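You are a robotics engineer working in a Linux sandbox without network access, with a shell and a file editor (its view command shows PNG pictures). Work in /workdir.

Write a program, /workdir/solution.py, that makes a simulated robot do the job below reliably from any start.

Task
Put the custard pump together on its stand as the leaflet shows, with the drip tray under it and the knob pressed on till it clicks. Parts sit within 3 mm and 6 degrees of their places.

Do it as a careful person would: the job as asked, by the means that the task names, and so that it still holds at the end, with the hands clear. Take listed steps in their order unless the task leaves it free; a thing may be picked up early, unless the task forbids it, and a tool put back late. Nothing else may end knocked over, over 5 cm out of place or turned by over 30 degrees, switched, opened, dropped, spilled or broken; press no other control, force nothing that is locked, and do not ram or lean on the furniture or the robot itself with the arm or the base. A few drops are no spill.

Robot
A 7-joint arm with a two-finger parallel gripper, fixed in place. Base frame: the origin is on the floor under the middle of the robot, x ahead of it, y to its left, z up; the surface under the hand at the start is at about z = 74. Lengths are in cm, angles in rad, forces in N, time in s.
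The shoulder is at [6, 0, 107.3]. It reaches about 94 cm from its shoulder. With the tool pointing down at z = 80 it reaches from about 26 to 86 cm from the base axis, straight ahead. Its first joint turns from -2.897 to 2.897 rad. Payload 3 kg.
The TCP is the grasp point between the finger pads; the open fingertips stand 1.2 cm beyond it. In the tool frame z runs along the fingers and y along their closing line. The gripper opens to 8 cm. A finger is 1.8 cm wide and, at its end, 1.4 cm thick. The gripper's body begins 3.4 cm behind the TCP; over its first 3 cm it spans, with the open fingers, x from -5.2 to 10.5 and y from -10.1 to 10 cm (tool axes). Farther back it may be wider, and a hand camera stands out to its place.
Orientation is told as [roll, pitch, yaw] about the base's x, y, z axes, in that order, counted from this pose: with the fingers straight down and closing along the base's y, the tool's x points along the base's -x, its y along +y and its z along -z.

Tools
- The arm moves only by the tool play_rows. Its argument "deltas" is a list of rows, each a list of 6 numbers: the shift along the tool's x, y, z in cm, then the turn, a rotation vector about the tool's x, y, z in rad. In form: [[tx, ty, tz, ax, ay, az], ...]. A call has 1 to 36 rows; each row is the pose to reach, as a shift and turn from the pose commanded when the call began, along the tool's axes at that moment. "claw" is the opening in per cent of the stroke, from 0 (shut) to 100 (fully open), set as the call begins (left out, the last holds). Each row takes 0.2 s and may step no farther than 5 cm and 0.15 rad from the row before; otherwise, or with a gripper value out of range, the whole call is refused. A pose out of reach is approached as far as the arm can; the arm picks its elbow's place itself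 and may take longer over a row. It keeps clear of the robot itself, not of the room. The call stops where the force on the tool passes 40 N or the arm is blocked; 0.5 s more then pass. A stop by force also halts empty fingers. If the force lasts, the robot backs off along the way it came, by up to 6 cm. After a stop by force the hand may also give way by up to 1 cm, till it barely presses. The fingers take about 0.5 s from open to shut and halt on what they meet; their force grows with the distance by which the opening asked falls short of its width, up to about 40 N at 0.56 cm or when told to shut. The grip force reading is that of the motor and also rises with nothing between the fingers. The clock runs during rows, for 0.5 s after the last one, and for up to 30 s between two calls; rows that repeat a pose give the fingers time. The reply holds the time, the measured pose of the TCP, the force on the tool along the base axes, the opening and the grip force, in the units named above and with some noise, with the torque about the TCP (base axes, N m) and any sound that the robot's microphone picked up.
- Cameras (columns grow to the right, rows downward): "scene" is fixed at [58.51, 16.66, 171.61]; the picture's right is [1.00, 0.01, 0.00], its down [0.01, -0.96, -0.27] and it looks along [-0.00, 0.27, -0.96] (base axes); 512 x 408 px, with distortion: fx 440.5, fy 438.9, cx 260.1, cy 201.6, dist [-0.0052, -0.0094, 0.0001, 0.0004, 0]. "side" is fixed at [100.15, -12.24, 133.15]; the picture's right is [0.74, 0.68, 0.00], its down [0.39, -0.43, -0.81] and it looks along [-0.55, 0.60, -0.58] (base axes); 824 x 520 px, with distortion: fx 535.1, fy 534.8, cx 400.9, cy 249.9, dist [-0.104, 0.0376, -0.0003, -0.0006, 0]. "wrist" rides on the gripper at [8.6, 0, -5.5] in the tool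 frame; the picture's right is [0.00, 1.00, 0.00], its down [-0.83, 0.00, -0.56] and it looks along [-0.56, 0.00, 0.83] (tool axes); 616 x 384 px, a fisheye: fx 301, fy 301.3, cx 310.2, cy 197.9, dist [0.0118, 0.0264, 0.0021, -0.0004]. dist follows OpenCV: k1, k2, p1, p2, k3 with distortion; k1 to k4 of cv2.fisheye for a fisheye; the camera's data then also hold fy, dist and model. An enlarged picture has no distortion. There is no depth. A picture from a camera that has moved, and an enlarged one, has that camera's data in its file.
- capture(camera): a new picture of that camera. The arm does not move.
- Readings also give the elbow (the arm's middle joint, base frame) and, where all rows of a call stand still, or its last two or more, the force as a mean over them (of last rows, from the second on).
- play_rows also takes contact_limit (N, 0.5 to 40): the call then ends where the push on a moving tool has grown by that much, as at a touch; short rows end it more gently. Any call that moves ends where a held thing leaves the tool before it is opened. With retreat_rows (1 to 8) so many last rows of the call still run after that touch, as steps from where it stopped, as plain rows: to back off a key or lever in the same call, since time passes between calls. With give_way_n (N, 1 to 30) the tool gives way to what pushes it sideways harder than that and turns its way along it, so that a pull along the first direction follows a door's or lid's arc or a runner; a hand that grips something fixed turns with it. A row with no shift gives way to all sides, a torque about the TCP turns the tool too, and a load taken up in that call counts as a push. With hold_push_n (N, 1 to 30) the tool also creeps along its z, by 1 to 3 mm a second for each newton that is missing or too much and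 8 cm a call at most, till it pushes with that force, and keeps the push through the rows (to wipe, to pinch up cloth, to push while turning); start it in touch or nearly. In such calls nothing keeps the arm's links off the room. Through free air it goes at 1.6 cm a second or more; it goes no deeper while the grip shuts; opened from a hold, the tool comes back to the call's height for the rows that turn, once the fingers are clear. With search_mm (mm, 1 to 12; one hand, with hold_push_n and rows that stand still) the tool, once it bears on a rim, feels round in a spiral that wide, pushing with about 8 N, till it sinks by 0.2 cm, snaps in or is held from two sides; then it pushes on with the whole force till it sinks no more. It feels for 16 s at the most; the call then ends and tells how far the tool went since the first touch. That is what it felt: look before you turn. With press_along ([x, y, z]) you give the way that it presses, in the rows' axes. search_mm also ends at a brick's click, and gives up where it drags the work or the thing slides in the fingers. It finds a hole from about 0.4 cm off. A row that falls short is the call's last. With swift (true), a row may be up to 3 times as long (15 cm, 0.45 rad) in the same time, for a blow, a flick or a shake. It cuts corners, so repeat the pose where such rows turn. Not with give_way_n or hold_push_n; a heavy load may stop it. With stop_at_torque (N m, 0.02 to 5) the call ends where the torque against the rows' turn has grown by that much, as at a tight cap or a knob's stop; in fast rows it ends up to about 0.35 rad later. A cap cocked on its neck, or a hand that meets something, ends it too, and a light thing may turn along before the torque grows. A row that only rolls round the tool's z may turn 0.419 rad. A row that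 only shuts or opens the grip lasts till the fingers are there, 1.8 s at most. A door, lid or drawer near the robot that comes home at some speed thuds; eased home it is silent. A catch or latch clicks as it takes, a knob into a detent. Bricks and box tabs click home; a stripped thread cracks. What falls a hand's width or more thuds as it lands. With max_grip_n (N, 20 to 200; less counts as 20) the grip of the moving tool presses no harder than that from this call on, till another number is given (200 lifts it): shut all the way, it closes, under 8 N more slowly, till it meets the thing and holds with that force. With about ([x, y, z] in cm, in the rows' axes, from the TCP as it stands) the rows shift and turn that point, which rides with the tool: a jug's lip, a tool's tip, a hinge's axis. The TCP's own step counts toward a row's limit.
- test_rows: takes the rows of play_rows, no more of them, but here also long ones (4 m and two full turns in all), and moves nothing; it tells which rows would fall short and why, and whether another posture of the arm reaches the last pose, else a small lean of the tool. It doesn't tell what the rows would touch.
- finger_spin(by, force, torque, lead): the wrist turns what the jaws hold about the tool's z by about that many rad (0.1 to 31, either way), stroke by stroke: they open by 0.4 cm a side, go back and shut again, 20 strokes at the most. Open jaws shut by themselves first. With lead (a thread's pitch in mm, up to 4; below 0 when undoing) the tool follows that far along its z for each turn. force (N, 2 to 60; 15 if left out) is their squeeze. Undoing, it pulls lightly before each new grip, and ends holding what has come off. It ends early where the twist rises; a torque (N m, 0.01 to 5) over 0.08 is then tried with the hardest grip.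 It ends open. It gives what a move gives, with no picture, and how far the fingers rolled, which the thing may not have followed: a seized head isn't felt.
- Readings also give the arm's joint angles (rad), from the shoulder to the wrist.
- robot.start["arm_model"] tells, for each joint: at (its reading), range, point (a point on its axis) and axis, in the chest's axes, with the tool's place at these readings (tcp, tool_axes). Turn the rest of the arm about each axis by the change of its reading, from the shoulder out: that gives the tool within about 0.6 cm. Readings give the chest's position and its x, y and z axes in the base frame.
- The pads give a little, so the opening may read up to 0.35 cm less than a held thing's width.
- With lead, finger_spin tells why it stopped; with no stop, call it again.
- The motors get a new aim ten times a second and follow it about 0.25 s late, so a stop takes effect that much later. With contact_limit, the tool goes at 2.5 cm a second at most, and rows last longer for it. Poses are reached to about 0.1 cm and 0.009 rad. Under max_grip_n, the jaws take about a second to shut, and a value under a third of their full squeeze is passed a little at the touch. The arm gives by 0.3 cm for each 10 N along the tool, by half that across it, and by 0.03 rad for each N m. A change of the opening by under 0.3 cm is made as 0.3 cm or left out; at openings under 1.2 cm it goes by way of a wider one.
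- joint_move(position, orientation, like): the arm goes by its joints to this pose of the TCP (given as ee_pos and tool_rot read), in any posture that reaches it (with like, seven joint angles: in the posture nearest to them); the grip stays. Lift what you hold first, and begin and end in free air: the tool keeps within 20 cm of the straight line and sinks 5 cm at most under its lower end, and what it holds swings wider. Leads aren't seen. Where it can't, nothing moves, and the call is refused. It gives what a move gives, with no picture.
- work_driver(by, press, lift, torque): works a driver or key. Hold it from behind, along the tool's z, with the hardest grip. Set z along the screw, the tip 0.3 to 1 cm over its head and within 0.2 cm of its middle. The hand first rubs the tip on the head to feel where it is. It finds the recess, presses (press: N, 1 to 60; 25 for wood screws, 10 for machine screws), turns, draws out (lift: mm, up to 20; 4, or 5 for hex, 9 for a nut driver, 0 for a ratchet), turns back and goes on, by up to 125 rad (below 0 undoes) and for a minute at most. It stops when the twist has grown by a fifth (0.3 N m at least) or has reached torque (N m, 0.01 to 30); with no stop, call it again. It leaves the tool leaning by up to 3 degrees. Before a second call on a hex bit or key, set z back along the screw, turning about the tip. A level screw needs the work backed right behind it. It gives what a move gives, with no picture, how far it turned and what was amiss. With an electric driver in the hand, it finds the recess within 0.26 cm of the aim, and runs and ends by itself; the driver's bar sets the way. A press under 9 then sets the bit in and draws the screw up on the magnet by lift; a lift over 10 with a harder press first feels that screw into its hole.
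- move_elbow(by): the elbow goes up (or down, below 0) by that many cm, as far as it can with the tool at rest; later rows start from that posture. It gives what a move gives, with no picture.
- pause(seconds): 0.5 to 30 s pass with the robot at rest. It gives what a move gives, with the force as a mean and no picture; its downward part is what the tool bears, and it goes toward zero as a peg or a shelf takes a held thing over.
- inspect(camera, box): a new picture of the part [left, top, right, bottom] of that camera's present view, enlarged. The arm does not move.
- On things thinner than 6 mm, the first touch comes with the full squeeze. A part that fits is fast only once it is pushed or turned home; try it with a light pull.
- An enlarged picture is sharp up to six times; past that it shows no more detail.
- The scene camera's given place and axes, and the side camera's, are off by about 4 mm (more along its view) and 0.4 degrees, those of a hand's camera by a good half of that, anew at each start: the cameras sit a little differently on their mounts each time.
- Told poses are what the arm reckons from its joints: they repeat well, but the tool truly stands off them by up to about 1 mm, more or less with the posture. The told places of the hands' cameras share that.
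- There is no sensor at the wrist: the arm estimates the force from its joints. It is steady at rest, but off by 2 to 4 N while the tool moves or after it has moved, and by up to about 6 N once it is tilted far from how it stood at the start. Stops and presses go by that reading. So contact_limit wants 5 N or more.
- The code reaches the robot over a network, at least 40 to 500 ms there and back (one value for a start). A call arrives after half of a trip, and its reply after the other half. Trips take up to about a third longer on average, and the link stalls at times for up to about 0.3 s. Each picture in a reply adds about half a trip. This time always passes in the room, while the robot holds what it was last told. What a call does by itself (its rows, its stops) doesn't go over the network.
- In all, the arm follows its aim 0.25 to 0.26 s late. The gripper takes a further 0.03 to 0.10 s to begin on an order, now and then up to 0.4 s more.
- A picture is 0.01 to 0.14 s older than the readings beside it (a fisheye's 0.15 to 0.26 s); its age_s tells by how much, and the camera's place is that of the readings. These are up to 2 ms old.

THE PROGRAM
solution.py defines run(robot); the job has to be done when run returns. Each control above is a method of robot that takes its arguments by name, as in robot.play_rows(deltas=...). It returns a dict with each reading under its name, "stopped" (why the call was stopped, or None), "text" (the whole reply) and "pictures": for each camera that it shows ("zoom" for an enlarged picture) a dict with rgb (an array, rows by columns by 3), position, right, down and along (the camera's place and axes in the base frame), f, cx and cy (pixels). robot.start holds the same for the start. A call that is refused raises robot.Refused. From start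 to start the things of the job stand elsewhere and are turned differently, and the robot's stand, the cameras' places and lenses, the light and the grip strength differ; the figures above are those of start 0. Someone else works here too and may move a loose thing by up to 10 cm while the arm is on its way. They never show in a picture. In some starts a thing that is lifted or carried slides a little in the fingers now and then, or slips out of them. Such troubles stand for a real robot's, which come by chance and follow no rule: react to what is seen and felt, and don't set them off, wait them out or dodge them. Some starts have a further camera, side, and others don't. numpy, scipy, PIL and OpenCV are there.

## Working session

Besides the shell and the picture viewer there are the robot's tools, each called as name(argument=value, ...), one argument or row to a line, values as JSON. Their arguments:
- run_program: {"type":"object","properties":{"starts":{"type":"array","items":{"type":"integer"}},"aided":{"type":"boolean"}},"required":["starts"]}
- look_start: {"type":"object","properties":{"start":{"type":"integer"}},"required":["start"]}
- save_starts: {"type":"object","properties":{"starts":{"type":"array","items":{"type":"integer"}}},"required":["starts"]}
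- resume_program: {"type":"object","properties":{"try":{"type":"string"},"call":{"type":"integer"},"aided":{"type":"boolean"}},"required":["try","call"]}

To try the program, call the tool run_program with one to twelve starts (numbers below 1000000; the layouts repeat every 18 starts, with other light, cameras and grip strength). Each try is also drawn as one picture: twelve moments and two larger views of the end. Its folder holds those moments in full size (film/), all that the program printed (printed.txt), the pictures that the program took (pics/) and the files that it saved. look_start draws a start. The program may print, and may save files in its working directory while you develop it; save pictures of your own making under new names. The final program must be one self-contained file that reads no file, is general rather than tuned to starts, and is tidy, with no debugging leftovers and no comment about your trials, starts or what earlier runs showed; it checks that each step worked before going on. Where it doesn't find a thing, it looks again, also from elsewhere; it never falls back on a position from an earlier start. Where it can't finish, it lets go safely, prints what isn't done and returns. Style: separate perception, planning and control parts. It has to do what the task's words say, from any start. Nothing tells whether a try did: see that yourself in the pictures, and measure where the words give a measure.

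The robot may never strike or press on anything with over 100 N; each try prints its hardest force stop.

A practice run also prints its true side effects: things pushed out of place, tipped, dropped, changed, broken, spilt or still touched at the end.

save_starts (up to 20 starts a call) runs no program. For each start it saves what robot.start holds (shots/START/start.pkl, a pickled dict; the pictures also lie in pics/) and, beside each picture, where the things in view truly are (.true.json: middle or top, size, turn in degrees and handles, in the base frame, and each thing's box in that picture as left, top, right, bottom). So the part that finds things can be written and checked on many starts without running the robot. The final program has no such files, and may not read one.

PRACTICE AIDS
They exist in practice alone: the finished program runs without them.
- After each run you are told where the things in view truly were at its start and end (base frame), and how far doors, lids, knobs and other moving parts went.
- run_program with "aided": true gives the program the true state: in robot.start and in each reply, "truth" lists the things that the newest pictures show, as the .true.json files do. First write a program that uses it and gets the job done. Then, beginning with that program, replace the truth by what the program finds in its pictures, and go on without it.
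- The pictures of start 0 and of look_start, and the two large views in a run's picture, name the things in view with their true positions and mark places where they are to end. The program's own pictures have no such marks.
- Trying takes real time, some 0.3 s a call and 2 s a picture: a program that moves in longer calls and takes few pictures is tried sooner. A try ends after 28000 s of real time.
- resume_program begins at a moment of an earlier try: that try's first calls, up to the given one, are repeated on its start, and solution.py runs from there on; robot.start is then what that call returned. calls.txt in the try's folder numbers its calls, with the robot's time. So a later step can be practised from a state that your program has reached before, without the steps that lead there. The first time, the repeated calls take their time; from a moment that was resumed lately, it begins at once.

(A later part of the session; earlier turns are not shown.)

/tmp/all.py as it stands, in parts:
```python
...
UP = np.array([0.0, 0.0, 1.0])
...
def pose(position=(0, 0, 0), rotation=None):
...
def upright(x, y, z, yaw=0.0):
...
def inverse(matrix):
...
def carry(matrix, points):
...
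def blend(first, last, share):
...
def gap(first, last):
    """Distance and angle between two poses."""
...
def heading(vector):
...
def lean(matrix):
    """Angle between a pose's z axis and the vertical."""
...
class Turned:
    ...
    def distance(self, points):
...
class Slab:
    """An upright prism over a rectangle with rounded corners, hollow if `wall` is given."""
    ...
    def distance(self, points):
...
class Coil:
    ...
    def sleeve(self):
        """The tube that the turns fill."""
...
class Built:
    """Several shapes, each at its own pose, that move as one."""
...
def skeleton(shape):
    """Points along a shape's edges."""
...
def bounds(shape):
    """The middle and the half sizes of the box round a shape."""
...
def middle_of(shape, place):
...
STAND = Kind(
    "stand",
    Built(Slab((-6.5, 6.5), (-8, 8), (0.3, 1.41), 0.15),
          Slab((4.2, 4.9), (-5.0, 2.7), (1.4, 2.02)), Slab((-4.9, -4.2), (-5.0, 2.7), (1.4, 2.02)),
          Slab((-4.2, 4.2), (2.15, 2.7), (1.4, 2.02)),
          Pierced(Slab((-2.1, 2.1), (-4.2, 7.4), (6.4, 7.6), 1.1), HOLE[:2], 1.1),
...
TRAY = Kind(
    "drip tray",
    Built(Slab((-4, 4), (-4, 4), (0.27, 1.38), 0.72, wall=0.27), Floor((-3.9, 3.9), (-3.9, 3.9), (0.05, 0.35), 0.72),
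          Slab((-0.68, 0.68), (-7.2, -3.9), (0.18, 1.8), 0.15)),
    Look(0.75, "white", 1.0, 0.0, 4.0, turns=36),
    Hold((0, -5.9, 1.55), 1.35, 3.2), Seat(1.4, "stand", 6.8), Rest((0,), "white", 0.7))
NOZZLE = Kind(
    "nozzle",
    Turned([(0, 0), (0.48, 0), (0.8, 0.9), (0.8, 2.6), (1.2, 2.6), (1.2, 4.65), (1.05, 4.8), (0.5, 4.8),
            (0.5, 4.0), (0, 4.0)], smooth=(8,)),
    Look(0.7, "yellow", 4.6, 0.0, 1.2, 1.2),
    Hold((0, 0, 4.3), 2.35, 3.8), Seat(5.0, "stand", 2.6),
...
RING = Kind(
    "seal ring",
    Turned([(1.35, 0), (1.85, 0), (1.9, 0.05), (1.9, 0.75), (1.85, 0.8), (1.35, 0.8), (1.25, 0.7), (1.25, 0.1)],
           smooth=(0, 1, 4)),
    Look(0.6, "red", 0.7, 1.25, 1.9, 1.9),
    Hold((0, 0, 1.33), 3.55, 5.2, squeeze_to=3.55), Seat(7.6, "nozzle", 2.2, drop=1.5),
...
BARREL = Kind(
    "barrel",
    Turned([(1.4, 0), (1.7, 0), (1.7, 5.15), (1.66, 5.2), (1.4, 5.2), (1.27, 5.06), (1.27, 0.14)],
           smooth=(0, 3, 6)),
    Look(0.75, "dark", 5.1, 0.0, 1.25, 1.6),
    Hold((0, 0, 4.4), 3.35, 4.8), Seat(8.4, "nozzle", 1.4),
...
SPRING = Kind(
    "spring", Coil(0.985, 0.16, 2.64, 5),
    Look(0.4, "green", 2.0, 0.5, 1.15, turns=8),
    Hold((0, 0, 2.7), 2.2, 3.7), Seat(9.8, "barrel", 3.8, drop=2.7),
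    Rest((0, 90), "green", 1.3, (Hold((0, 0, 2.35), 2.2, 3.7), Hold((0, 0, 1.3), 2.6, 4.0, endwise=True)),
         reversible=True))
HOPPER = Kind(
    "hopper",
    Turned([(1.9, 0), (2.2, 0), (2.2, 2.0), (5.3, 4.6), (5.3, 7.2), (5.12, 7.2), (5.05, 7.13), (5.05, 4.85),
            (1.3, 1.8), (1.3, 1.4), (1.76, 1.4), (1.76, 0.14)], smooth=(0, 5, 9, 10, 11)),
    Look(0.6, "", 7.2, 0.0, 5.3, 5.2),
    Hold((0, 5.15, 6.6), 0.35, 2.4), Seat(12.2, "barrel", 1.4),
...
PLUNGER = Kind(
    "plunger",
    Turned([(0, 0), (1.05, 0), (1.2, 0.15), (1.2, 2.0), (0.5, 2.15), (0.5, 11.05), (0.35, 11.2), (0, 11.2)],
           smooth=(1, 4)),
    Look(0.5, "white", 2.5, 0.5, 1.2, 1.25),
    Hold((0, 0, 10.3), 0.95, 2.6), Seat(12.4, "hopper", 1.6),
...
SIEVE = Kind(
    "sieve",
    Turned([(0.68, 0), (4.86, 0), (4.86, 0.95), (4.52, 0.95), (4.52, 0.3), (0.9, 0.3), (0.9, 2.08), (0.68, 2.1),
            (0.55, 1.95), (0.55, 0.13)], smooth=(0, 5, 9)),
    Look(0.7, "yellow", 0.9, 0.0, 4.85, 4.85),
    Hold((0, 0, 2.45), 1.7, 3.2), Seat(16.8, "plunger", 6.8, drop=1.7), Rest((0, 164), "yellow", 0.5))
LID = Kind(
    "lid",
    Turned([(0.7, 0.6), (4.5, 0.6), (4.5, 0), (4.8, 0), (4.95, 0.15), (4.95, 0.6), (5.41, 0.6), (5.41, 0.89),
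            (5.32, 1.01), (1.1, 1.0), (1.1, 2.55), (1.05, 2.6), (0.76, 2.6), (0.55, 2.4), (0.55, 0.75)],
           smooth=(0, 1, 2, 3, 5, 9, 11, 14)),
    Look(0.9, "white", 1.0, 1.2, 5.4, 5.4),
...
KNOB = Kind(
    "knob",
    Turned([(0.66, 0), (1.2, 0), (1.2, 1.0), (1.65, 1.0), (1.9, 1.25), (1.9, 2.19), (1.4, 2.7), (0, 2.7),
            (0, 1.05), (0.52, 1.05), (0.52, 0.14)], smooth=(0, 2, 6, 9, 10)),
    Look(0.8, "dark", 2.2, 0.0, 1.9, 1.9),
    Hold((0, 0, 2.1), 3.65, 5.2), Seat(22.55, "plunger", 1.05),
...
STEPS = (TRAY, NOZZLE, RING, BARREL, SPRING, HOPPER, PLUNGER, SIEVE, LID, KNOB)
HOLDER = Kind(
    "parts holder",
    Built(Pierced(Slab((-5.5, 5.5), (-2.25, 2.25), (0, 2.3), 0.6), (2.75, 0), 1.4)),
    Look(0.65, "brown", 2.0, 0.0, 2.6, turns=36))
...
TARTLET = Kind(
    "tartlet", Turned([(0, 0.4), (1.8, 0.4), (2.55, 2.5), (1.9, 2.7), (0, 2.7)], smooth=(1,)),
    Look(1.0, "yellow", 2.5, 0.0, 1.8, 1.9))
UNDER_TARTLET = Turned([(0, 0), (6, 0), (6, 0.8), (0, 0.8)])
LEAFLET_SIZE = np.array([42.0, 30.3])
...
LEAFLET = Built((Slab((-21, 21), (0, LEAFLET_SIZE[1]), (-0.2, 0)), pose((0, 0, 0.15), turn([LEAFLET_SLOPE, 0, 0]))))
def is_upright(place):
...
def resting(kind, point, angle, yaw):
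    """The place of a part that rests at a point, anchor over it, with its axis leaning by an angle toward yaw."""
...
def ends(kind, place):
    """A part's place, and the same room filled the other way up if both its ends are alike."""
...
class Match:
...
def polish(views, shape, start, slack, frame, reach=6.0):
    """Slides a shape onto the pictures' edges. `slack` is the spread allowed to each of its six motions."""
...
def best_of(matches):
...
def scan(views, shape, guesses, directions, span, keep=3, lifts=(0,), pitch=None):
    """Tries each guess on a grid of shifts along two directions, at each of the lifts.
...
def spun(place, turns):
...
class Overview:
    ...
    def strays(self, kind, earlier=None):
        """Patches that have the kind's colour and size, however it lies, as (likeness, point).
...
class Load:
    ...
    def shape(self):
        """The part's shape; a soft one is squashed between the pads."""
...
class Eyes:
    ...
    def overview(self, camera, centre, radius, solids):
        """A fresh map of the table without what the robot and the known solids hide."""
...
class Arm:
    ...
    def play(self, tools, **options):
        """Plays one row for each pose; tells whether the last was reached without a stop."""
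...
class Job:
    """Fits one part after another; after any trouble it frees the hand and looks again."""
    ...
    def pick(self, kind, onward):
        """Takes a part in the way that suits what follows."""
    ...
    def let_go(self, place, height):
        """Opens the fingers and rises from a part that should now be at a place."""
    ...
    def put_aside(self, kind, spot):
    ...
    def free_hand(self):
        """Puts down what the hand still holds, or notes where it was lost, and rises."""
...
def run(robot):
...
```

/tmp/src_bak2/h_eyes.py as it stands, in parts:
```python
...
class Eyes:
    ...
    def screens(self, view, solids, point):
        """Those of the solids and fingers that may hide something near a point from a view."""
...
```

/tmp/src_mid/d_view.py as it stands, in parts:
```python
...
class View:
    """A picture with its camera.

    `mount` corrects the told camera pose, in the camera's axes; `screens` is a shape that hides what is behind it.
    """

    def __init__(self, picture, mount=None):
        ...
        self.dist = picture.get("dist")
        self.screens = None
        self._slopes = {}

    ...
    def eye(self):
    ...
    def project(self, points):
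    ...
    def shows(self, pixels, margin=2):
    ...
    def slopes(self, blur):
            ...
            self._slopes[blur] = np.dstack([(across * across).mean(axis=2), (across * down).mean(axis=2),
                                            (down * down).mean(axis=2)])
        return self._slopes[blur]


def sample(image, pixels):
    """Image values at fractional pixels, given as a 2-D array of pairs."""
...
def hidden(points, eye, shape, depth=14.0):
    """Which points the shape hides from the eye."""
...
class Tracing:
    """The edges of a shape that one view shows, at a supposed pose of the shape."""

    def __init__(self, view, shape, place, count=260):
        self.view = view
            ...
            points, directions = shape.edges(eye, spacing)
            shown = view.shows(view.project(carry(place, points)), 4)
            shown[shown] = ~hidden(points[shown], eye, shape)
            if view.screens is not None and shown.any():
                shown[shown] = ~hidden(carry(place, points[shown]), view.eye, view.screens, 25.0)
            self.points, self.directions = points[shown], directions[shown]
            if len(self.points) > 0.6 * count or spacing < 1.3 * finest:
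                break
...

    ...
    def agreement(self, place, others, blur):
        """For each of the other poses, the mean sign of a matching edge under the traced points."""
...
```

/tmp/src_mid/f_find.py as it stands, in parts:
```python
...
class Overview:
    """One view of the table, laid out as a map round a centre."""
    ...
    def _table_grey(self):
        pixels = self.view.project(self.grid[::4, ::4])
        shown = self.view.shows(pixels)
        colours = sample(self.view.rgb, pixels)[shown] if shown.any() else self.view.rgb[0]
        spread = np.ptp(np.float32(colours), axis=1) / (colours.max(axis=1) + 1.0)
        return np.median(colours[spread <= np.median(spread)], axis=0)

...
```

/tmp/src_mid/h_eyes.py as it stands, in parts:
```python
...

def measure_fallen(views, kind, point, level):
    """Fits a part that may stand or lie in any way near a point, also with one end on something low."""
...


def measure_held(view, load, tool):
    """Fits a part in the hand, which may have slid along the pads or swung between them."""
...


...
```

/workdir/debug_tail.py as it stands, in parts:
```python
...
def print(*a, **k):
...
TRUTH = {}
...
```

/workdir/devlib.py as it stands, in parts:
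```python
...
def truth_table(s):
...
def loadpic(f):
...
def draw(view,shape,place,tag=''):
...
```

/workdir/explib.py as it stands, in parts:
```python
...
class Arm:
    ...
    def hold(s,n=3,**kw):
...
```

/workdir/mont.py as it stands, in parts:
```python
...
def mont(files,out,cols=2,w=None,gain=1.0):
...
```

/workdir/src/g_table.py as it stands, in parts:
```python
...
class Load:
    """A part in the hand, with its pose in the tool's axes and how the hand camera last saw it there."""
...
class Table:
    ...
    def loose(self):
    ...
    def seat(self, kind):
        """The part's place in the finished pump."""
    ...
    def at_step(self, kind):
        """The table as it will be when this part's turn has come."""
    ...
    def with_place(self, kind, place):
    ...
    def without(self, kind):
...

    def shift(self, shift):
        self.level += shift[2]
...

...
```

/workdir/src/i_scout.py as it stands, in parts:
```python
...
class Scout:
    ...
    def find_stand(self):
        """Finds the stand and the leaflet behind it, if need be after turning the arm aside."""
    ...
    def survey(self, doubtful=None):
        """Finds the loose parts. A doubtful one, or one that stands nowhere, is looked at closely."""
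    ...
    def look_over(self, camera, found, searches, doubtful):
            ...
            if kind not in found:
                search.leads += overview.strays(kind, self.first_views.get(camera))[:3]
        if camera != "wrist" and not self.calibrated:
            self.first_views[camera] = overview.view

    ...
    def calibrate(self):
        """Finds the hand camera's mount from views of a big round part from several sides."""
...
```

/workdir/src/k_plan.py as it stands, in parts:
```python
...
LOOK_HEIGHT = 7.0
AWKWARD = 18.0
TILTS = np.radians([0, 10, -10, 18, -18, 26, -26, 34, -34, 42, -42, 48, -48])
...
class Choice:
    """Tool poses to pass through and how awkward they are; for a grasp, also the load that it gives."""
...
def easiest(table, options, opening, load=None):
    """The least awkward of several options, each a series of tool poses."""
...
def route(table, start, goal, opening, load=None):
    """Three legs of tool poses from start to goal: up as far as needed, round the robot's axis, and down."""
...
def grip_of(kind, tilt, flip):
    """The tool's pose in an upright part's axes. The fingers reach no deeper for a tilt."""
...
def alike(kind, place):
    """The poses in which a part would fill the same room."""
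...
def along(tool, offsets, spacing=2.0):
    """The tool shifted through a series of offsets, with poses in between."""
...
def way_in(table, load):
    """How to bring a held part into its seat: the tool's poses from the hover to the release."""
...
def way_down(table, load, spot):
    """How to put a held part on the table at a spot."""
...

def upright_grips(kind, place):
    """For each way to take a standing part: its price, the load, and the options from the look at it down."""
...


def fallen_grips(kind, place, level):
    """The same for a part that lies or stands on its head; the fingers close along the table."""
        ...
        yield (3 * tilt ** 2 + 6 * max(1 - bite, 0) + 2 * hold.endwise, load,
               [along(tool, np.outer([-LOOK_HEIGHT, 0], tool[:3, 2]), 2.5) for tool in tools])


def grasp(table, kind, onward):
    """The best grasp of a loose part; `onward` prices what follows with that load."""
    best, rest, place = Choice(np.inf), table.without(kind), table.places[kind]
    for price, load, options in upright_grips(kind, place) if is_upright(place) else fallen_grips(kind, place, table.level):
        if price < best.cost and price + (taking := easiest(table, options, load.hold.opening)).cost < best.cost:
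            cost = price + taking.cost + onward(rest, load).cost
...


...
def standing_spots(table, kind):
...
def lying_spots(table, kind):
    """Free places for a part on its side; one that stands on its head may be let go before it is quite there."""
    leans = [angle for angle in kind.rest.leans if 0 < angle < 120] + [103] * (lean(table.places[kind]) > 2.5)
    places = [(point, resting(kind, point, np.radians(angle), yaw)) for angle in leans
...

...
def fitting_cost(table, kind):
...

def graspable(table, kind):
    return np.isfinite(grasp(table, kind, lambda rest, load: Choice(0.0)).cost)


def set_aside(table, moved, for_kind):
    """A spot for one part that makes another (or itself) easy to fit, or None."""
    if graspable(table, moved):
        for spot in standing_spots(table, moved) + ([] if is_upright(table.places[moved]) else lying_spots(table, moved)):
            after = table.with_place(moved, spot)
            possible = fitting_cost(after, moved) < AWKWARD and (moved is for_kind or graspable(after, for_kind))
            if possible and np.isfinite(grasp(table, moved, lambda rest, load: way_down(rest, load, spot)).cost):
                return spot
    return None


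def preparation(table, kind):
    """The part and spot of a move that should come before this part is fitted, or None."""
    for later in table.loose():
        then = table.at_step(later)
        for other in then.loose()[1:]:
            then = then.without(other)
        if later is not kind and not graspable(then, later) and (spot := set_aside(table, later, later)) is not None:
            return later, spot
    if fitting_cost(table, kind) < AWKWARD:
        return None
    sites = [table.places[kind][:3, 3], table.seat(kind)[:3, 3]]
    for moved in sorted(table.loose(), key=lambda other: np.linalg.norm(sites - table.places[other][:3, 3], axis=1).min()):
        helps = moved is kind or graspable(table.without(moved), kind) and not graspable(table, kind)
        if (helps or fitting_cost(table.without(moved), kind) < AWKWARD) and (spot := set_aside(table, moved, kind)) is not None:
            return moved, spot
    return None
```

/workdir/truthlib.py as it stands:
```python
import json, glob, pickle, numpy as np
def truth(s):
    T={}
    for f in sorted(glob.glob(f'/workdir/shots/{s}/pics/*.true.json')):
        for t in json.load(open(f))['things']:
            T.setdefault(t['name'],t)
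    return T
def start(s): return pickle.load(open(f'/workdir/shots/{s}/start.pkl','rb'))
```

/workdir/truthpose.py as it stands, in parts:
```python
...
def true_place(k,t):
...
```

```bash
cd /workdir && ls runs/021_start1 | grep fallen | head -8; grep -a "strays\|find.*ring\|shares" runs/021_start1/log.txt | head -30; cd runs/021_start1; f=($(ls fit_*fallen*)); python3 ../../mont.py /tmp/m.jpg 3 440 ${f[0]} ${f[1]} ${f[4]} ${f[5]} ../021_start6/fit_*fallen*; W=150 ../../L 021 1 | sed -n '/FIT seal/,/SURVEY/p'
```

```text
fit_106_fallen_ring.jpg
fit_109_fallen_ring.jpg
fit_113_fallen_ring.jpg
fit_115_fallen_ring.jpg
fit_128_fallen_ring.jpg
fit_130_fallen_ring.jpg
fit_132_fallen_ring.jpg
fit_134_fallen_ring.jpg
   find wide seal ring 1.27@0.6
   find zoom seal ring 1.37@0.4
   find wide spring 0.77@0.6
   find zoom spring 0.72@0.5
   shares red [0.99]
   find wide seal ring 0.90@0.5
   find zoom seal ring 1.10@0.5
   find wide spring 0.76@0.2
   strays seal ring 0.42@[62. 35.] true ([62.5, 35.3, 75.7], 51)
   find wide seal ring 0.32@0.6
   strays seal ring 0.40@[62. 35.] 0.12@[77. 84.] 0.10@[82. 90.] true ([62.5, 35.3, 75.7], 51)
   find wide seal ring 0.92@0.5
   find zoom seal ring 1.11@0.5
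   strays seal ring 0.42@[62. 35.] true ([62.5, 35.3, 75.7], 51)
   find wide seal ring 0.32@0.6
   strays seal ring 0.40@[62. 35.] 0.12@[77. 84.] 0.10@[82. 90.] true ([62.5, 35.3, 75.7], 51)
   find wide seal ring 0.80@0.9
   find zoom seal ring 0.87@0.6
   strays seal ring 0.44@[62. 35.] true ([62.5, 35.3, 75.7], 51)
   find wide seal ring 0.80@1.3
   find zoom seal ring 0.71@1.1
   strays seal ring 0.42@[61. 35.] true ([62.5, 35.3, 75.7], 51)
   find wide seal ring 0.60@1.1
   find zoom seal ring 0.78@0.5
   strays seal ring 0.46@[62. 35.] true ([62.5, 35.3, 75.7], 51)
   find wide seal ring 0.90@0.5
   find zoom seal ring 1.11@0.5
   find wide spring 0.76@0.2
   strays seal ring 0.42@[62. 35.] true ([62.5, 35.3, 75.7], 51)
   find wide seal ring 0.32@0.6
FIT seal ring (after #77)
PICK seal ring (after #77)
  #78 play_[1] {'claw': 65.0} t114 [57.44, 43.07, 90.31] F[-1.2, 1.1, -0.6] w5.21/0 q3=0.28 
  #80 play_[6]  t118 [62.3, 25.54, 82.26] F[-0.9, 0.6, 1.0] w5.21/0 q3=0.01 
   resting seal ring 0.52 moved [-0.11 -0.1  -0.05] err [-0.02 -0.1  -0.07] tilt 0.0/0
  #82 play_[5]  t119 [62.16, 25.34, 79.62] F[-1.1, -0.1, 1.9] w5.21/0 q3=0.01 
  #83 play_[11] {'contact_limit': 7} t122 [62.22, 25.36, 75.2] F[-1.2, 0.7, 0.8] w5.21/0 q3=0.01 
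  #84 play_[6] {'claw': 44.38} t124 [62.22, 25.36, 75.2] F[-0.6, -0.1, 1.4] w3.56/1 q3=0.01 
   held seal ring 0.45/0.00 slid [ 0.12  0.01 -0.07] turn [-0.26  0.43 -0.  ] err [-0.12 -0.17 -0.  ] tilt 0.4/0 nom err [-0.01 -0.15 -0.07] 
   shares red [0.99]
  #86 play_[6]  t126 [62.15, 25.34, 78.66] F[-0.4, 1.4, 0.2] w3.56/1 q3=0.01 
  #87 play_[12]  t129 [57.41, 43.15, 88.8] F[-1.9, 0.5, 1.0] w3.53/0 q3=0.16 
   held seal ring 0.19/0.45 slid [-0.23  0.    0.46] turn [-0.   34.59  0.  ] err [-4.88  8.07 11.77] tilt 35.5/51 nom err [-5.11  7.82 12.23] 
Looking again: the seal ring is not in the fingers as it should be.
FREE_HAND  (after #88)
  #89 play_[12]  t133 [48.17, 29.39, 79.17] F[-0.6, -0.2, 1.6] w3.53/0 q3=0.06 
  #90 play_[4]  t134 [48.18, 29.38, 79.18] F[-0.6, -0.2, 1.5] w3.53/0 q3=0.06 
  #91 play_[15] {'contact_limit': 7} t138 [48.2, 29.34, 75.21] F[-0.4, 0.5, 1.7] w3.53/0 q3=0.04 
  #92 play_[1] {'claw': 65.0} t139 [48.2, 29.34, 75.2] F[-0.4, 0.4, 1.7] w5.21/0 q3=0.04 
  #93 play_[8]  t141 [48.1, 29.37, 82.17] F[-0.4, 1.6, 0.2] w5.21/0 q3=0.07 
SURVEY seal ring (after #93)
FIT seal ring (after #147)
PICK seal ring (after #147)
Looking again: the seal ring cannot be reached.
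FREE_HAND  (after #147)
SURVEY seal ring (after #147)
FIT seal ring (after #185)
PICK seal ring (after #185)
Looking again: the seal ring cannot be reached.
FREE_HAND  (after #185)
SURVEY seal ring (after #185)
FIT seal ring (after #227)
PICK seal ring (after #227)
Looking again: the seal ring cannot be reached.
FREE_HAND  (after #227)
SURVEY seal ring (after #227)
```

View /tmp/m.jpg

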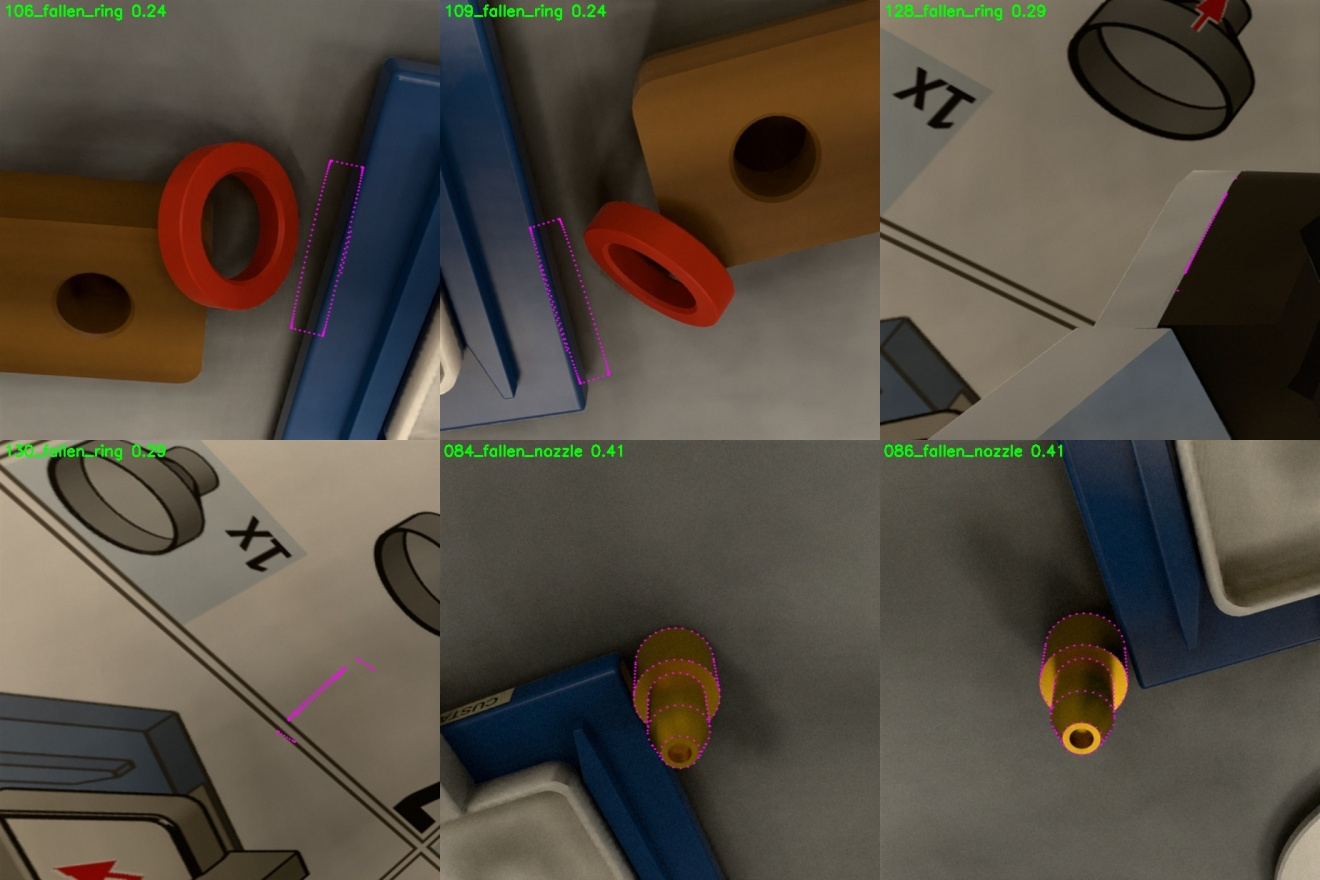

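```bash
cd /workdir && python3 - <<'EOF'
def sub(path, old, new, count=1):
    s=open(path).read()
    assert old in s, (path, old)
    open(path,'w').write(s.replace(old,new,count))
# views: weights on edges, share of the traced edges that shows
sub('src/d_view.py','''    `mount` corrects the told camera pose, in the camera's axes; `screens` is a shape that hides what is behind it.
''','''    `mount` corrects the told camera pose, in the camera's axes; `screens` is a shape that hides what is behind it;
    `heed`, if set, tells for each pixel how far edges next to it count.
''')
sub('src/d_view.py','''        self.screens = None
''','''        self.screens = self.heed = None
''')
sub('src/d_view.py','''                                            (down * down).mean(axis=2)])
''','''                                            (down * down).mean(axis=2)])
            if self.heed is not None:
                self._slopes[blur] *= np.minimum(4 * cv2.GaussianBlur(self.heed, (0, 0), blur + 2), 1)[..., None] ** 2
''')
sub('src/d_view.py','''    """The edges of a shape that one view shows, at a supposed pose of the shape."""''',
 '''    """The edges of a shape that one view shows, at a supposed pose; `share` is their part of those that face it."""''')
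sub('src/d_view.py','''            shown = view.shows(view.project(carry(place, points)), 4)
            shown[shown] = ~hidden(points[shown], eye, shape)
''','''            facing = ~hidden(points, eye, shape)
            shown = facing & view.shows(view.project(carry(place, points)), 4)
''')
sub('src/d_view.py','''            self.points, self.directions = points[shown], directions[shown]
''','''            self.points, self.directions, self.share = points[shown], directions[shown], shown.sum() / max(facing.sum(), 1)
''')
s=open('src/h_eyes.py').read()
a=s.index('def measure_fallen('); b=s.index('def measure_held(')
s=s[:a]+'''def attitudes(kind, point, step):
    """Places of a part at a point, with its axis pointing every way."""
    leans = np.r_[np.radians(kind.rest.leans), np.arange(step, (0.53 if kind.rest.reversible else 0.97) * np.pi, step)]
    places = [resting(kind, point, angle, yaw) for angle in leans
              for yaw in np.linspace(0, 2 * np.pi, int(2 * np.pi * np.sin(angle) / step) + 1, endpoint=False)]
    return [spot for place in places if lean(place) < 0.6 for spot in spun(place, 36)] if kind is TRAY else places


def plausible(views, shape, place, level):
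    """A fit scored by the edges that show, less for what is hidden or lies within the table or other things."""
    tracings = [Tracing(view, shape, place) for view in views]
    shares = np.array([tracing.share for tracing in tracings])
    scores = np.array([tracing.agreement(place, place[None], 1.5)[0] for tracing in tracings])
    points = carry(place, skeleton(shape))
    depth = max([level - points[:, 2].min()] + [-view.screens.distance(points).min() for view in views if view.screens])
    return Match(place, scores @ shares / np.maximum(shares, 0.6).sum() - 0.2 * max(depth - 0.35, 0))


def measure_fallen(views, kind, point, level):
    """Fits a part that may stand, lie or lean in any way near a point."""
    rough = kind.shape.sleeve() if kind is SPRING else kind.shape
    reach = np.linalg.norm(skeleton(rough) - kind.rest.anchor * UP, axis=1).max()
    pitch = 0.3 if reach < 4 else 0.5
    for view in views:
        view.heed = Overview(view, point, reach + 4).colours[kind.rest.colour]
    guesses = attitudes(kind, point, np.clip(2.2 * pitch / reach, 0.15, 0.3))
    found, step = scan(views, rough, guesses, np.eye(3)[:2], 3.0, keep=24, lifts=(0, 0.7, 1.4, 2.1), pitch=pitch)
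    slack = np.array([0.5, 0.5, 0.4, 0.2, 0.2, 0.2])
    for keep in (5, 1):
        places = [polish(views, rough, match.place, slack, pose(middle_of(rough, match.place)), 2 + 1.5 * step).place
                  for match in found]
        found = sorted((plausible(views, rough, place, level) for place in places), key=lambda match: -match.score)[:keep]
    place = min(ends(kind, found[0].place), key=lean)
    if lean(place) < 0.07 and place[2, 3] < level + 0.25:
        place = upright(*middle_of(rough, place)[:2], level, heading(place[:, 0])) @ pose(-bounds(rough)[0] * [1, 1, 0])
    if kind is SPRING:
        return best_of(polish(views, kind.shape, start, np.array([0.1, 0.1, 0.15, 0.02, 0.02, 0.4]), start)
                       for start in spun(place, 8))
    return Match(place, found[0].score)


'''+s[b:]
open('src/h_eyes.py','w').write(s)
sub('src/f_find.py','''        pixels = self.view.project(self.grid[::4, ::4])
        shown = self.view.shows(pixels)
        colours = sample(self.view.rgb, pixels)[shown] if shown.any() else self.view.rgb[0]
''','''        view, points = self.view, self.grid[::4, ::4].reshape(-1, 3)
        points = points[view.shows(view.project(points))]
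        if view.screens is not None and len(points):
            points = points[~hidden(points + 0.1 * UP, view.eye, view.screens, 25.0)]
        colours = sample(view.rgb, view.project(points)[None])[0] if len(points) else view.rgb[0]
''')
sub('src/k_plan.py','[103] * (lean(table.places[kind]) > 2.5)','([103] if lean(table.places[kind]) > 2.5 else [])')
EOF
cat >> devlib.py <<'EOF'
KINDS={k.name:k for k in (STAND,HOLDER,TARTLET)+STEPS}
def load_views(run,d):
    out=[]
    for v in d['views']:
        view=View(loadpic('/workdir/runs/%s/pics/%03d_zoom.png'%(run,v['n'])),v['mount'])
        if v['screens']:
            view.screens=Built(*[(({'leaflet':LEAFLET,'under':UNDER_TARTLET}.get(s) or KINDS[s].shape) if isinstance(s,str) else Slab(*s),p) for s,p in v['screens']])
        out.append(view)
    return out
def records(run,fn): return [d for d in pickle.load(open('/workdir/runs/%s/fits.pkl'%run,'rb')) if d['fn']==fn]
def err(kind,place,t):
    c=carry(place,[0,-1.6*(kind is TRAY),0.9 if kind is TRAY else kind.shape.height/2])
    return c-t['centre']
EOF
cat > test_fallen.py <<'EOF'
exec(open('/workdir/devlib.py').read())
ims=[]
for arg in sys.argv[1:]:
    run,*sel=arg.split(':')
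    for d in records(run,'fallen'):
        n=d['views'][0]['n']
        if sel and str(n) not in sel and d['kind'].split()[-1] not in sel: continue
        k=KINDS[d['kind']]; views=load_views(run,d); t0=time.time()
        m=measure_fallen(views,k,d['point'],d['level']); t=d['truth']
        print(run,n,k.name,'%.2f (was %.2f)'%(m.score,d['score']),'lead off %.1f'%np.linalg.norm(d['point'][:2]-t['centre'][:2]),'err',err(k,m.place,t),'tilt %.0f/%s'%(np.degrees(lean(m.place)),t['tilt']),'%.0fs'%(time.time()-t0),flush=True)
        for i,v in enumerate(views):
            im=draw(v,k.shape,m.place,'%d %.2f'%(n,m.score)); h=cv2.resize(np.uint8(255*v.heed),None,fx=.25,fy=.25); im[-h.shape[0]:,:h.shape[1]]=h[...,None]
            f='/tmp/tf_%s_%d_%d.jpg'%(run,n,i); cv2.imwrite(f,im); ims.append(f)
import subprocess; subprocess.run(['python3','/workdir/mont.py','/tmp/m.jpg','4','380']+ims[:16])
EOF
ls runs/021_start1/pics | sed -n 100,104p; python3 test_fallen.py 021_start6 021_start1:106:113:128:132:154
```

```text
154_zoom.png
156_zoom.json
156_zoom.png
158_zoom.json
158_zoom.pngTraceback (most recent call last):
  File "/workdir/test_fallen.py", line 8, in <module>
    k=KINDS[d['kind']]; views=load_views(run,d); t0=time.time()
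                              ~~~~~~~~~~^^^^^^^
  File "<string>", line 33, in load_views
  File "<string>", line 24, in loadpic
FileNotFoundError: [Errno 2] No such file or directory: '/workdir/runs/021_start6/pics/086_zoom.json'
```

```bash
cd /workdir && ls runs/021_start6/pics | tr '\n' ' '; echo; ls runs/021_start1/pics | tr '\n' ' ' | sed 's/[0-9]*_[a-z]*.json //g'; grep -a "inspect\|capture" runs/021_start6/log.txt | tr '\n' ' '; tail -3 runs/021_start6/calls.txt; du -sh runs/021_start1 runs
```

```text
000_scene.json 000_scene.png 000_side.json 000_side.png 000_wrist.json 000_wrist.png 001_scene.json 001_scene.png 002_zoom.json 002_zoom.png 003_scene.json 003_scene.png 007_scene.json 007_scene.png 008_zoom.json 008_zoom.png 009_zoom.json 009_zoom.png 010_zoom.json 010_zoom.png 011_zoom.json 011_zoom.png 012_zoom.json 012_zoom.png 013_zoom.json 013_zoom.png 015_zoom.json 015_zoom.png 016_zoom.json 016_zoom.png 017_zoom.json 017_zoom.png 018_zoom.json 018_zoom.png 019_zoom.json 019_zoom.png 021_zoom.json 021_zoom.png 022_zoom.json 022_zoom.png 027_zoom.json 027_zoom.png 030_zoom.json 030_zoom.png 032_zoom.json 032_zoom.png 035_zoom.json 035_zoom.png 040_zoom.json 040_zoom.png 045_zoom.json 045_zoom.png 047_zoom.json 047_zoom.png 054_zoom.json 054_zoom.png 059_zoom.json 059_zoom.png 063_zoom.json 063_zoom.png 064_zoom.json 064_zoom.png 074_zoom.json 074_zoom.png 079_zoom.json 079_zoom.png 084_zoom.json 084_zoom.png 094_scene.json 094_scene.png 095_zoom.json 095_zoom.png 096_zoom.json 096_zoom.png 097_side.json 097_side.png 098_zoom.json 098_zoom.png 099_zoom.json 099_zoom.png 104_zoom.json 104_zoom.png 107_zoom.json 107_zoom.png 
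000_scene.png 000_side.png 000_wrist.png 001_scene.png 002_zoom.png 003_scene.png 006_scene.png 007_zoom.png 008_zoom.png 009_zoom.png 010_zoom.png 011_zoom.png 012_zoom.png 013_zoom.png 014_zoom.png 015_zoom.png 017_zoom.png 018_zoom.png 024_zoom.png 027_zoom.png 029_zoom.png 031_zoom.png 036_zoom.png 041_zoom.png 045_zoom.png 052_zoom.png 057_zoom.png 061_zoom.png 062_zoom.png 071_zoom.png 075_zoom.png 080_zoom.png 085_zoom.png 086_zoom.png 094_zoom.png 099_zoom.png 104_zoom.png 108_zoom.png 120_scene.png 121_zoom.png 122_zoom.png 123_side.png 129_zoom.png 132_zoom.png 137_zoom.png 139_zoom.png 144_scene.png 145_zoom.png 146_side.png 154_zoom.png 156_zoom.png 158_zoom.png 160_zoom.png 167_wrist.png 168_zoom.png 170_wrist.png 171_zoom.png 173_wrist.png 174_zoom.png 178_scene.png 179_zoom.png 180_zoom.png 181_side.png 186_zoom.png 189_zoom.png 195_zoom.png 197_zoom.png 205_scene.png 206_zoom.png 207_side.png 214_zoom.png 216_zoom.png 224_scene.png 225_zoom.png 226_zoom.png 227_side.png 232_zoom.png 234_zoom.png 240_zoom.png 242_zoom.png 250_scene.png 251_zoom.png 252_side.png 259_zoom.png 261_zoom.png 269_scene.png 270_zoom.png 271_zoom.png 272_side.png 277_zoom.png 279_zoom.png 285_zoom.png 287_zoom.png 295_scene.png 296_zoom.png 297_side.png 304_zoom.png 306_zoom.png 308_zoom.png 310_zoom.png 317_wrist.png 318_zoom.png 320_wrist.png 321_zoom.png 323_wrist.png 324_zoom.png 331_zoom.png 335_zoom.png 338_zoom.png 343_zoom.png   #1 capture scene   #2 inspect scene   #3 capture scene   #6 capture scene   #7 inspect scene   #8 inspect scene   #9 inspect scene   #10 inspect scene   #11 inspect scene   #12 inspect scene   #13 inspect scene   #14 inspect scene   #15 inspect scene   #16 inspect scene   #17 inspect scene   #18 inspect scene   #19 inspect scene   #23 inspect wrist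   #25 inspect wrist   #27 inspect wrist   #29 inspect wrist   #33 inspect wrist   #37 inspect wrist   #39 inspect wrist   #44 inspect wrist   #48 inspect wrist   #51 inspect wrist   #52 inspect wrist   #60 inspect wrist   #63 inspect wrist   #67 inspect wrist   #75 capture scene   #76 inspect scene   #77 inspect scene   #78 capture side   #79 inspect side   #80 inspect side   #84 inspect wrist   #86 inspect wrist 84 139.7 s inspect
85 145.2 s joint_move
86 145.5 s inspect
46M	runs/021_start1
961M	runs
```

```bash
cd /workdir && python3 - <<'EOF'
s=open('devlib.py').read()
s=s.replace("loadpic('/workdir/runs/%s/pics/%03d_zoom.png'%(run,v['n']))","loadpic(picfiles(run)[v['n']])")
s+='''
@cache
def picfiles(run):
    import re
    ns=[int(m) for m in re.findall(r'#(\\d+) (?:inspect|capture)',open('/workdir/runs/%s/log.txt'%run).read())]
    fs=sorted((f for f in glob.glob('/workdir/runs/%s/pics/*.png'%run) if '/000_' not in f),key=lambda f:int(f.split('/')[-1].split('_')[0]))
    return dict(zip(ns,fs[-len(ns):]))
'''
open('devlib.py','w').write(s)
EOF
df -h /workdir | tail -1; python3 test_fallen.py 021_start6 021_start1:106:113:128:132:154
```

```text
/dev/vda        252G  2.5G   79G   3% /
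021_start6 84 nozzle 0.40 (was 0.41) lead off 0.4 err [ 0.03  0.08 -0.04] tilt 180/180 17s
021_start1 106 seal ring 0.42 (was 0.24) lead off 0.5 err [ 0.06 -0.11 -0.03] tilt 50/51 12s
021_start1 113 seal ring -0.00 (was 0.01) lead off 15.5 err [-17.41  -8.93   1.6 ] tilt 86/51 7s
021_start1 128 seal ring 0.00 (was 0.29) lead off 51.2 err [14.2  51.79  2.08] tilt 88/51 5s
021_start1 132 seal ring 0.02 (was 0.16) lead off 58.4 err [18.96 58.21  2.31] tilt 69/51 4s
```

```bash
cd /workdir && python3 - <<'EOF'
def sub(path, old, new, count=1):
    s=open(path).read()
    assert old in s, (path, old)
    open(path,'w').write(s.replace(old,new,count))
s=open('src/k_plan.py').read()
a=s.index('def upright_grips('); b=s.index('def fallen_grips(')
s=s[:a]+'''def approach(tool, backward):
    return along(tool, np.outer([LOOK_HEIGHT, 0], backward), 2.5)


def usual_grips(kind, place):
    """For each way to take a part by its usual hold: the price, the load, and the options from the look at it down."""
    standing = is_upright(place)
    for tilt, flip in itertools.product(TILTS, (0, np.pi) if any(kind.hold.point[:2]) else (0,)):
        grip = grip_of(kind, tilt, flip)
        tools = [spot @ grip for spot in alike(kind, place)]
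        yield (14 * tilt ** 2 + 3 * abs(tilt) if standing else 3 * tilt ** 2 + 3, Load(kind, kind.hold, inverse(grip)),
               [approach(tool, UP if standing else -tool[:3, 2]) for tool in tools])


'''+s[b:]
s=s.replace('''               [along(tool, np.outer([-LOOK_HEIGHT, 0], tool[:3, 2]), 2.5) for tool in tools])
''','''               [approach(tool, -tool[:3, 2]) for tool in tools])


def grips(table, kind):
    place = table.places[kind]
    yield from usual_grips(kind, place)
    if not is_upright(place):
        yield from fallen_grips(kind, place, table.level)


def possible_loads(table, kind):
    """The ways of holding a loose part that the hand can get to."""
    return (load for _, load, options in grips(table, kind) if np.isfinite(easiest(table, options, load.hold.opening).cost))
''')
s=s.replace('''    best, rest, place = Choice(np.inf), table.without(kind), table.places[kind]
    for price, load, options in upright_grips(kind, place) if is_upright(place) else fallen_grips(kind, place, table.level):
''','''    best, rest = Choice(np.inf), table.without(kind)
    for price, load, options in grips(table, kind):
''')
a=s.index('def graspable(')
s=s[:a]+'''def graspable(table, kind):
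    return any(possible_loads(table, kind))


def set_aside(table, moved, for_kind):
    """A spot for one part that makes another (or itself) easy to fit, or None.

    A fallen part that cannot be stood up in one go is first laid down where it can.
    """
    loads, rest = list(possible_loads(table, moved)), table.without(moved)
    spots = standing_spots(table, moved) + ([] if is_upright(table.places[moved]) else lying_spots(table, moved))
    for spot in spots if loads else ():
        after = table.with_place(moved, spot)
        if (any(way_down(rest, load, spot).cost < AWKWARD for load in loads) and fitting_cost(after, moved) < AWKWARD
                and (moved is for_kind or graspable(after, for_kind))):
            return spot
    return None


def preparation(table, kind):
    """The part and spot of a move that should come before this part is fitted, or None."""
    for later in table.loose():
        then = table.at_step(later)
        for other in then.loose()[1:]:
            then = then.without(other)
        if later is not kind and not graspable(then, later) and (spot := set_aside(table, later, later)) is not None:
            return later, spot
    if is_upright(table.places[kind]) and fitting_cost(table, kind) < AWKWARD:
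        return None
    sites = [table.places[kind][:3, 3], table.seat(kind)[:3, 3]]
    for moved in sorted(table.loose(), key=lambda other: np.linalg.norm(sites - table.places[other][:3, 3], axis=1).min()):
        if (moved is kind or hinders(table, moved, kind)) and (spot := set_aside(table, moved, kind)) is not None:
            return moved, spot
    return None
'''
s=s.replace('''def set_aside(''','''def hinders(table, other, kind):
    """Whether a part would be easier to fit, or could be taken at all, without another."""
    cleared = table.without(other)
    return fitting_cost(cleared, kind) < AWKWARD <= fitting_cost(table, kind) or graspable(cleared, kind) > graspable(table, kind)


def set_aside(''')
open('src/k_plan.py','w').write(s)
sub('src/i_scout.py','''                search.leads += overview.strays(kind, self.first_views.get(camera))[:3]
''','''                strays = overview.strays(kind, self.first_views.get(camera))
                search.leads += [lead for lead in strays if table.may_hold(lead[1])][:3]
''')
sub('src/g_table.py','''    def shift(self, shift):''','''    def may_hold(self, point):
        """Whether a part could have rolled to a point: near the other things, and not behind the leaflet."""
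        across, behind, _ = carry(inverse(self.others[0][1]), point)
        near = self.ground is None or cv2.pointPolygonTest(self.ground, point[:2].tolist(), True) > -22
        return near and (behind < 2 or abs(across) > LEAFLET_SIZE[0] / 2)

    def shift(self, shift):''')
EOF
cat > exp_drop.py <<'EOF'
def drop(job, kind, rng):
    arm, table = job.arm, job.table
    job.pick(kind, lambda rest, load: way_in(table.at_step(kind).without(kind), load))
    goal = way_in(table.at_step(kind), arm.load).tools[0]
    path = np.vstack(route(table, arm.aim, goal, arm.opening, arm.load))
    cut = max(2, int(len(path) * rng.uniform(0.15, 0.75)))
    speed = int(rng.integers(1, 3))
    rows = list(path[speed - 1::speed]); first = max(1, cut // speed)
    print('DROPPING', kind.name, 'at', rows[first - 1][:3, 3].round(1), 'speed', speed)
    try:
        arm.move(rows[:first])
        tail = [blend(arm.aim, path[min(cut + 2, len(path) - 1)], s) for s in (0.2, 0.45, 0.7, 1, 1)]
        arm.opening = min(arm.width + 1.2, 8)
        arm.play(tail, claw=100 * arm.opening / 8)
    except Trouble as e: print('   real slip', e)
    job.let_go(upright(*(arm.tool @ arm.load.place)[:2, 3], table.level), 3)
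def _run(robot):
    job = Job(robot); table = job.table
    rng = np.random.default_rng(int(abs(robot.start['ee_pos'][0] * 1000 + robot.start['pictures']['scene']['f'] * 10)) + SEED)
    job.scout.find_stand(); job.scout.survey(); job.scout.calibrate()
    for kind in rng.permutation(np.array(DROP, object)):
        if kind not in table.places: continue
        try:
            if not np.isfinite(fitting_cost(table, kind)) or not graspable(table, kind): print('RESULT', kind.name, 'skipped'); continue
            drop(job, kind, rng)
        except Trouble as e: print('Looking again (before drop):', e)
        unsure, story, n0 = True, [], SPY.n
        for attempt in range(6):
            try:
                if unsure:
                    job.free_hand(); job.scout.survey(job.handled); unsure = False
                t = TRUTH[NAME[kind.name]]; story.append('%s/%s' % (t['tilt'], round(t['foot_top_z'][0] - 74, 1)))
                if kind not in table.places: story.append('MISSING %s' % t['centre']); break
                if is_upright(table.places[kind]) and graspable(table, kind): story.append('OK'); break
                t0 = time.process_time()
                pickle.dump(({k.name: p for k, p in table.places.items()}, [p for _, p in table.others], table.ground, table.level), open('table_%03d_%s.pkl' % (SPY.n, kind.name.split()[-1]), 'wb'))
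                move = next(((m, s) for m in sorted(table.loose(), key=lambda o: gap(table.places[o], table.places[kind])[0]) if (m is kind or hinders(table, m, kind)) and (s := set_aside(table, m, kind)) is not None), None)
                print('   planned', move and (move[0].name, move[1][:3, 3].round(1), round(np.degrees(lean(move[1])))), 'cpu %.0f' % (time.process_time() - t0))
                if move is None: story.append('NO PLAN graspable=%s' % graspable(table, kind)); break
                if move[0] is not kind: story.append('move ' + move[0].name)
                job.put_aside(*move)
            except Trouble as e:
                print('Looking again:', e); story.append('[%s]' % e); unsure = True
        print('RESULT', kind.name, '#%d-%d' % (n0, SPY.n), ' > '.join(story))
        if unsure:
            job.free_hand(); job.scout.survey(job.handled)
        if kind not in table.places: globals()['STEPS'] = tuple(k for k in STEPS)
SEED = 0
DROP = [NOZZLE, RING, BARREL, SPRING, HOPPER, PLUNGER, SIEVE, LID, KNOB, TRAY]
EOF
./mkexp.sh exp_drop.py; cat > /tmp/t4.py <<'EOF'
exec(open('/workdir/devlib.py').read())
for run,k,s,n in (('021_start6',NOZZLE,6,84),('021_start1',RING,1,106)):
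    d=[d for d in records(run,'fallen') if d['views'][0]['n']==n][0]
    m=measure_fallen(load_views(run,d),k,d['point'],d['level'])
    t=truth_table(s).at_step(k); t.places[k]=m.place
    for _ in range(4):
        t0=time.time(); p=preparation(t,k)
        if p is None: break
        g=grasp(t,p[0],lambda r,l:way_down(r,l,p[1])); w=way_down(t.without(p[0]),g.load,p[1])
        print(p[0].name,p[1][:3,3],np.degrees(lean(p[1])).round(),'tilts',180-np.degrees(lean(g.tools[-1])).round(),180-np.degrees(lean(w.tools[-1])).round(),g.load.hold,'%.1f'%g.cost,'%.0fs'%(time.time()-t0))
        t.places[p[0]]=p[1]
    print('then',fitting_cost(t,k))
EOF
python3 /tmp/t4.py
```

```text
nozzle [37.16 36.55 76.22] 103.0 tilts 27.0 52.0 Hold(point=(0, 0, 1.2), width=1.55, opening=3.2, squeeze_to=0.0, endwise=False) 11.0 21s
nozzle [33.11 38.2  75.2 ] 90.0 tilts 10.0 3.0 Hold(point=(0, 0, 1.2), width=1.55, opening=3.2, squeeze_to=0.0, endwise=False) 6.1 7s
nozzle [33.51 40.2  74.  ] 0.0 tilts 48.0 42.0 Hold(point=(0, 0, 3.9), width=2.35, opening=3.8, squeeze_to=0.0, endwise=False) 10.7 2s
then 3.3540094391848427
seal ring [56.33 25.2  74.  ] 0.0 tilts 19.0 42.0 Hold(point=(0, 0, 1.33), width=3.55, opening=5.2, squeeze_to=3.55, endwise=False) 14.7 2s
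then 4.789075868428928
```

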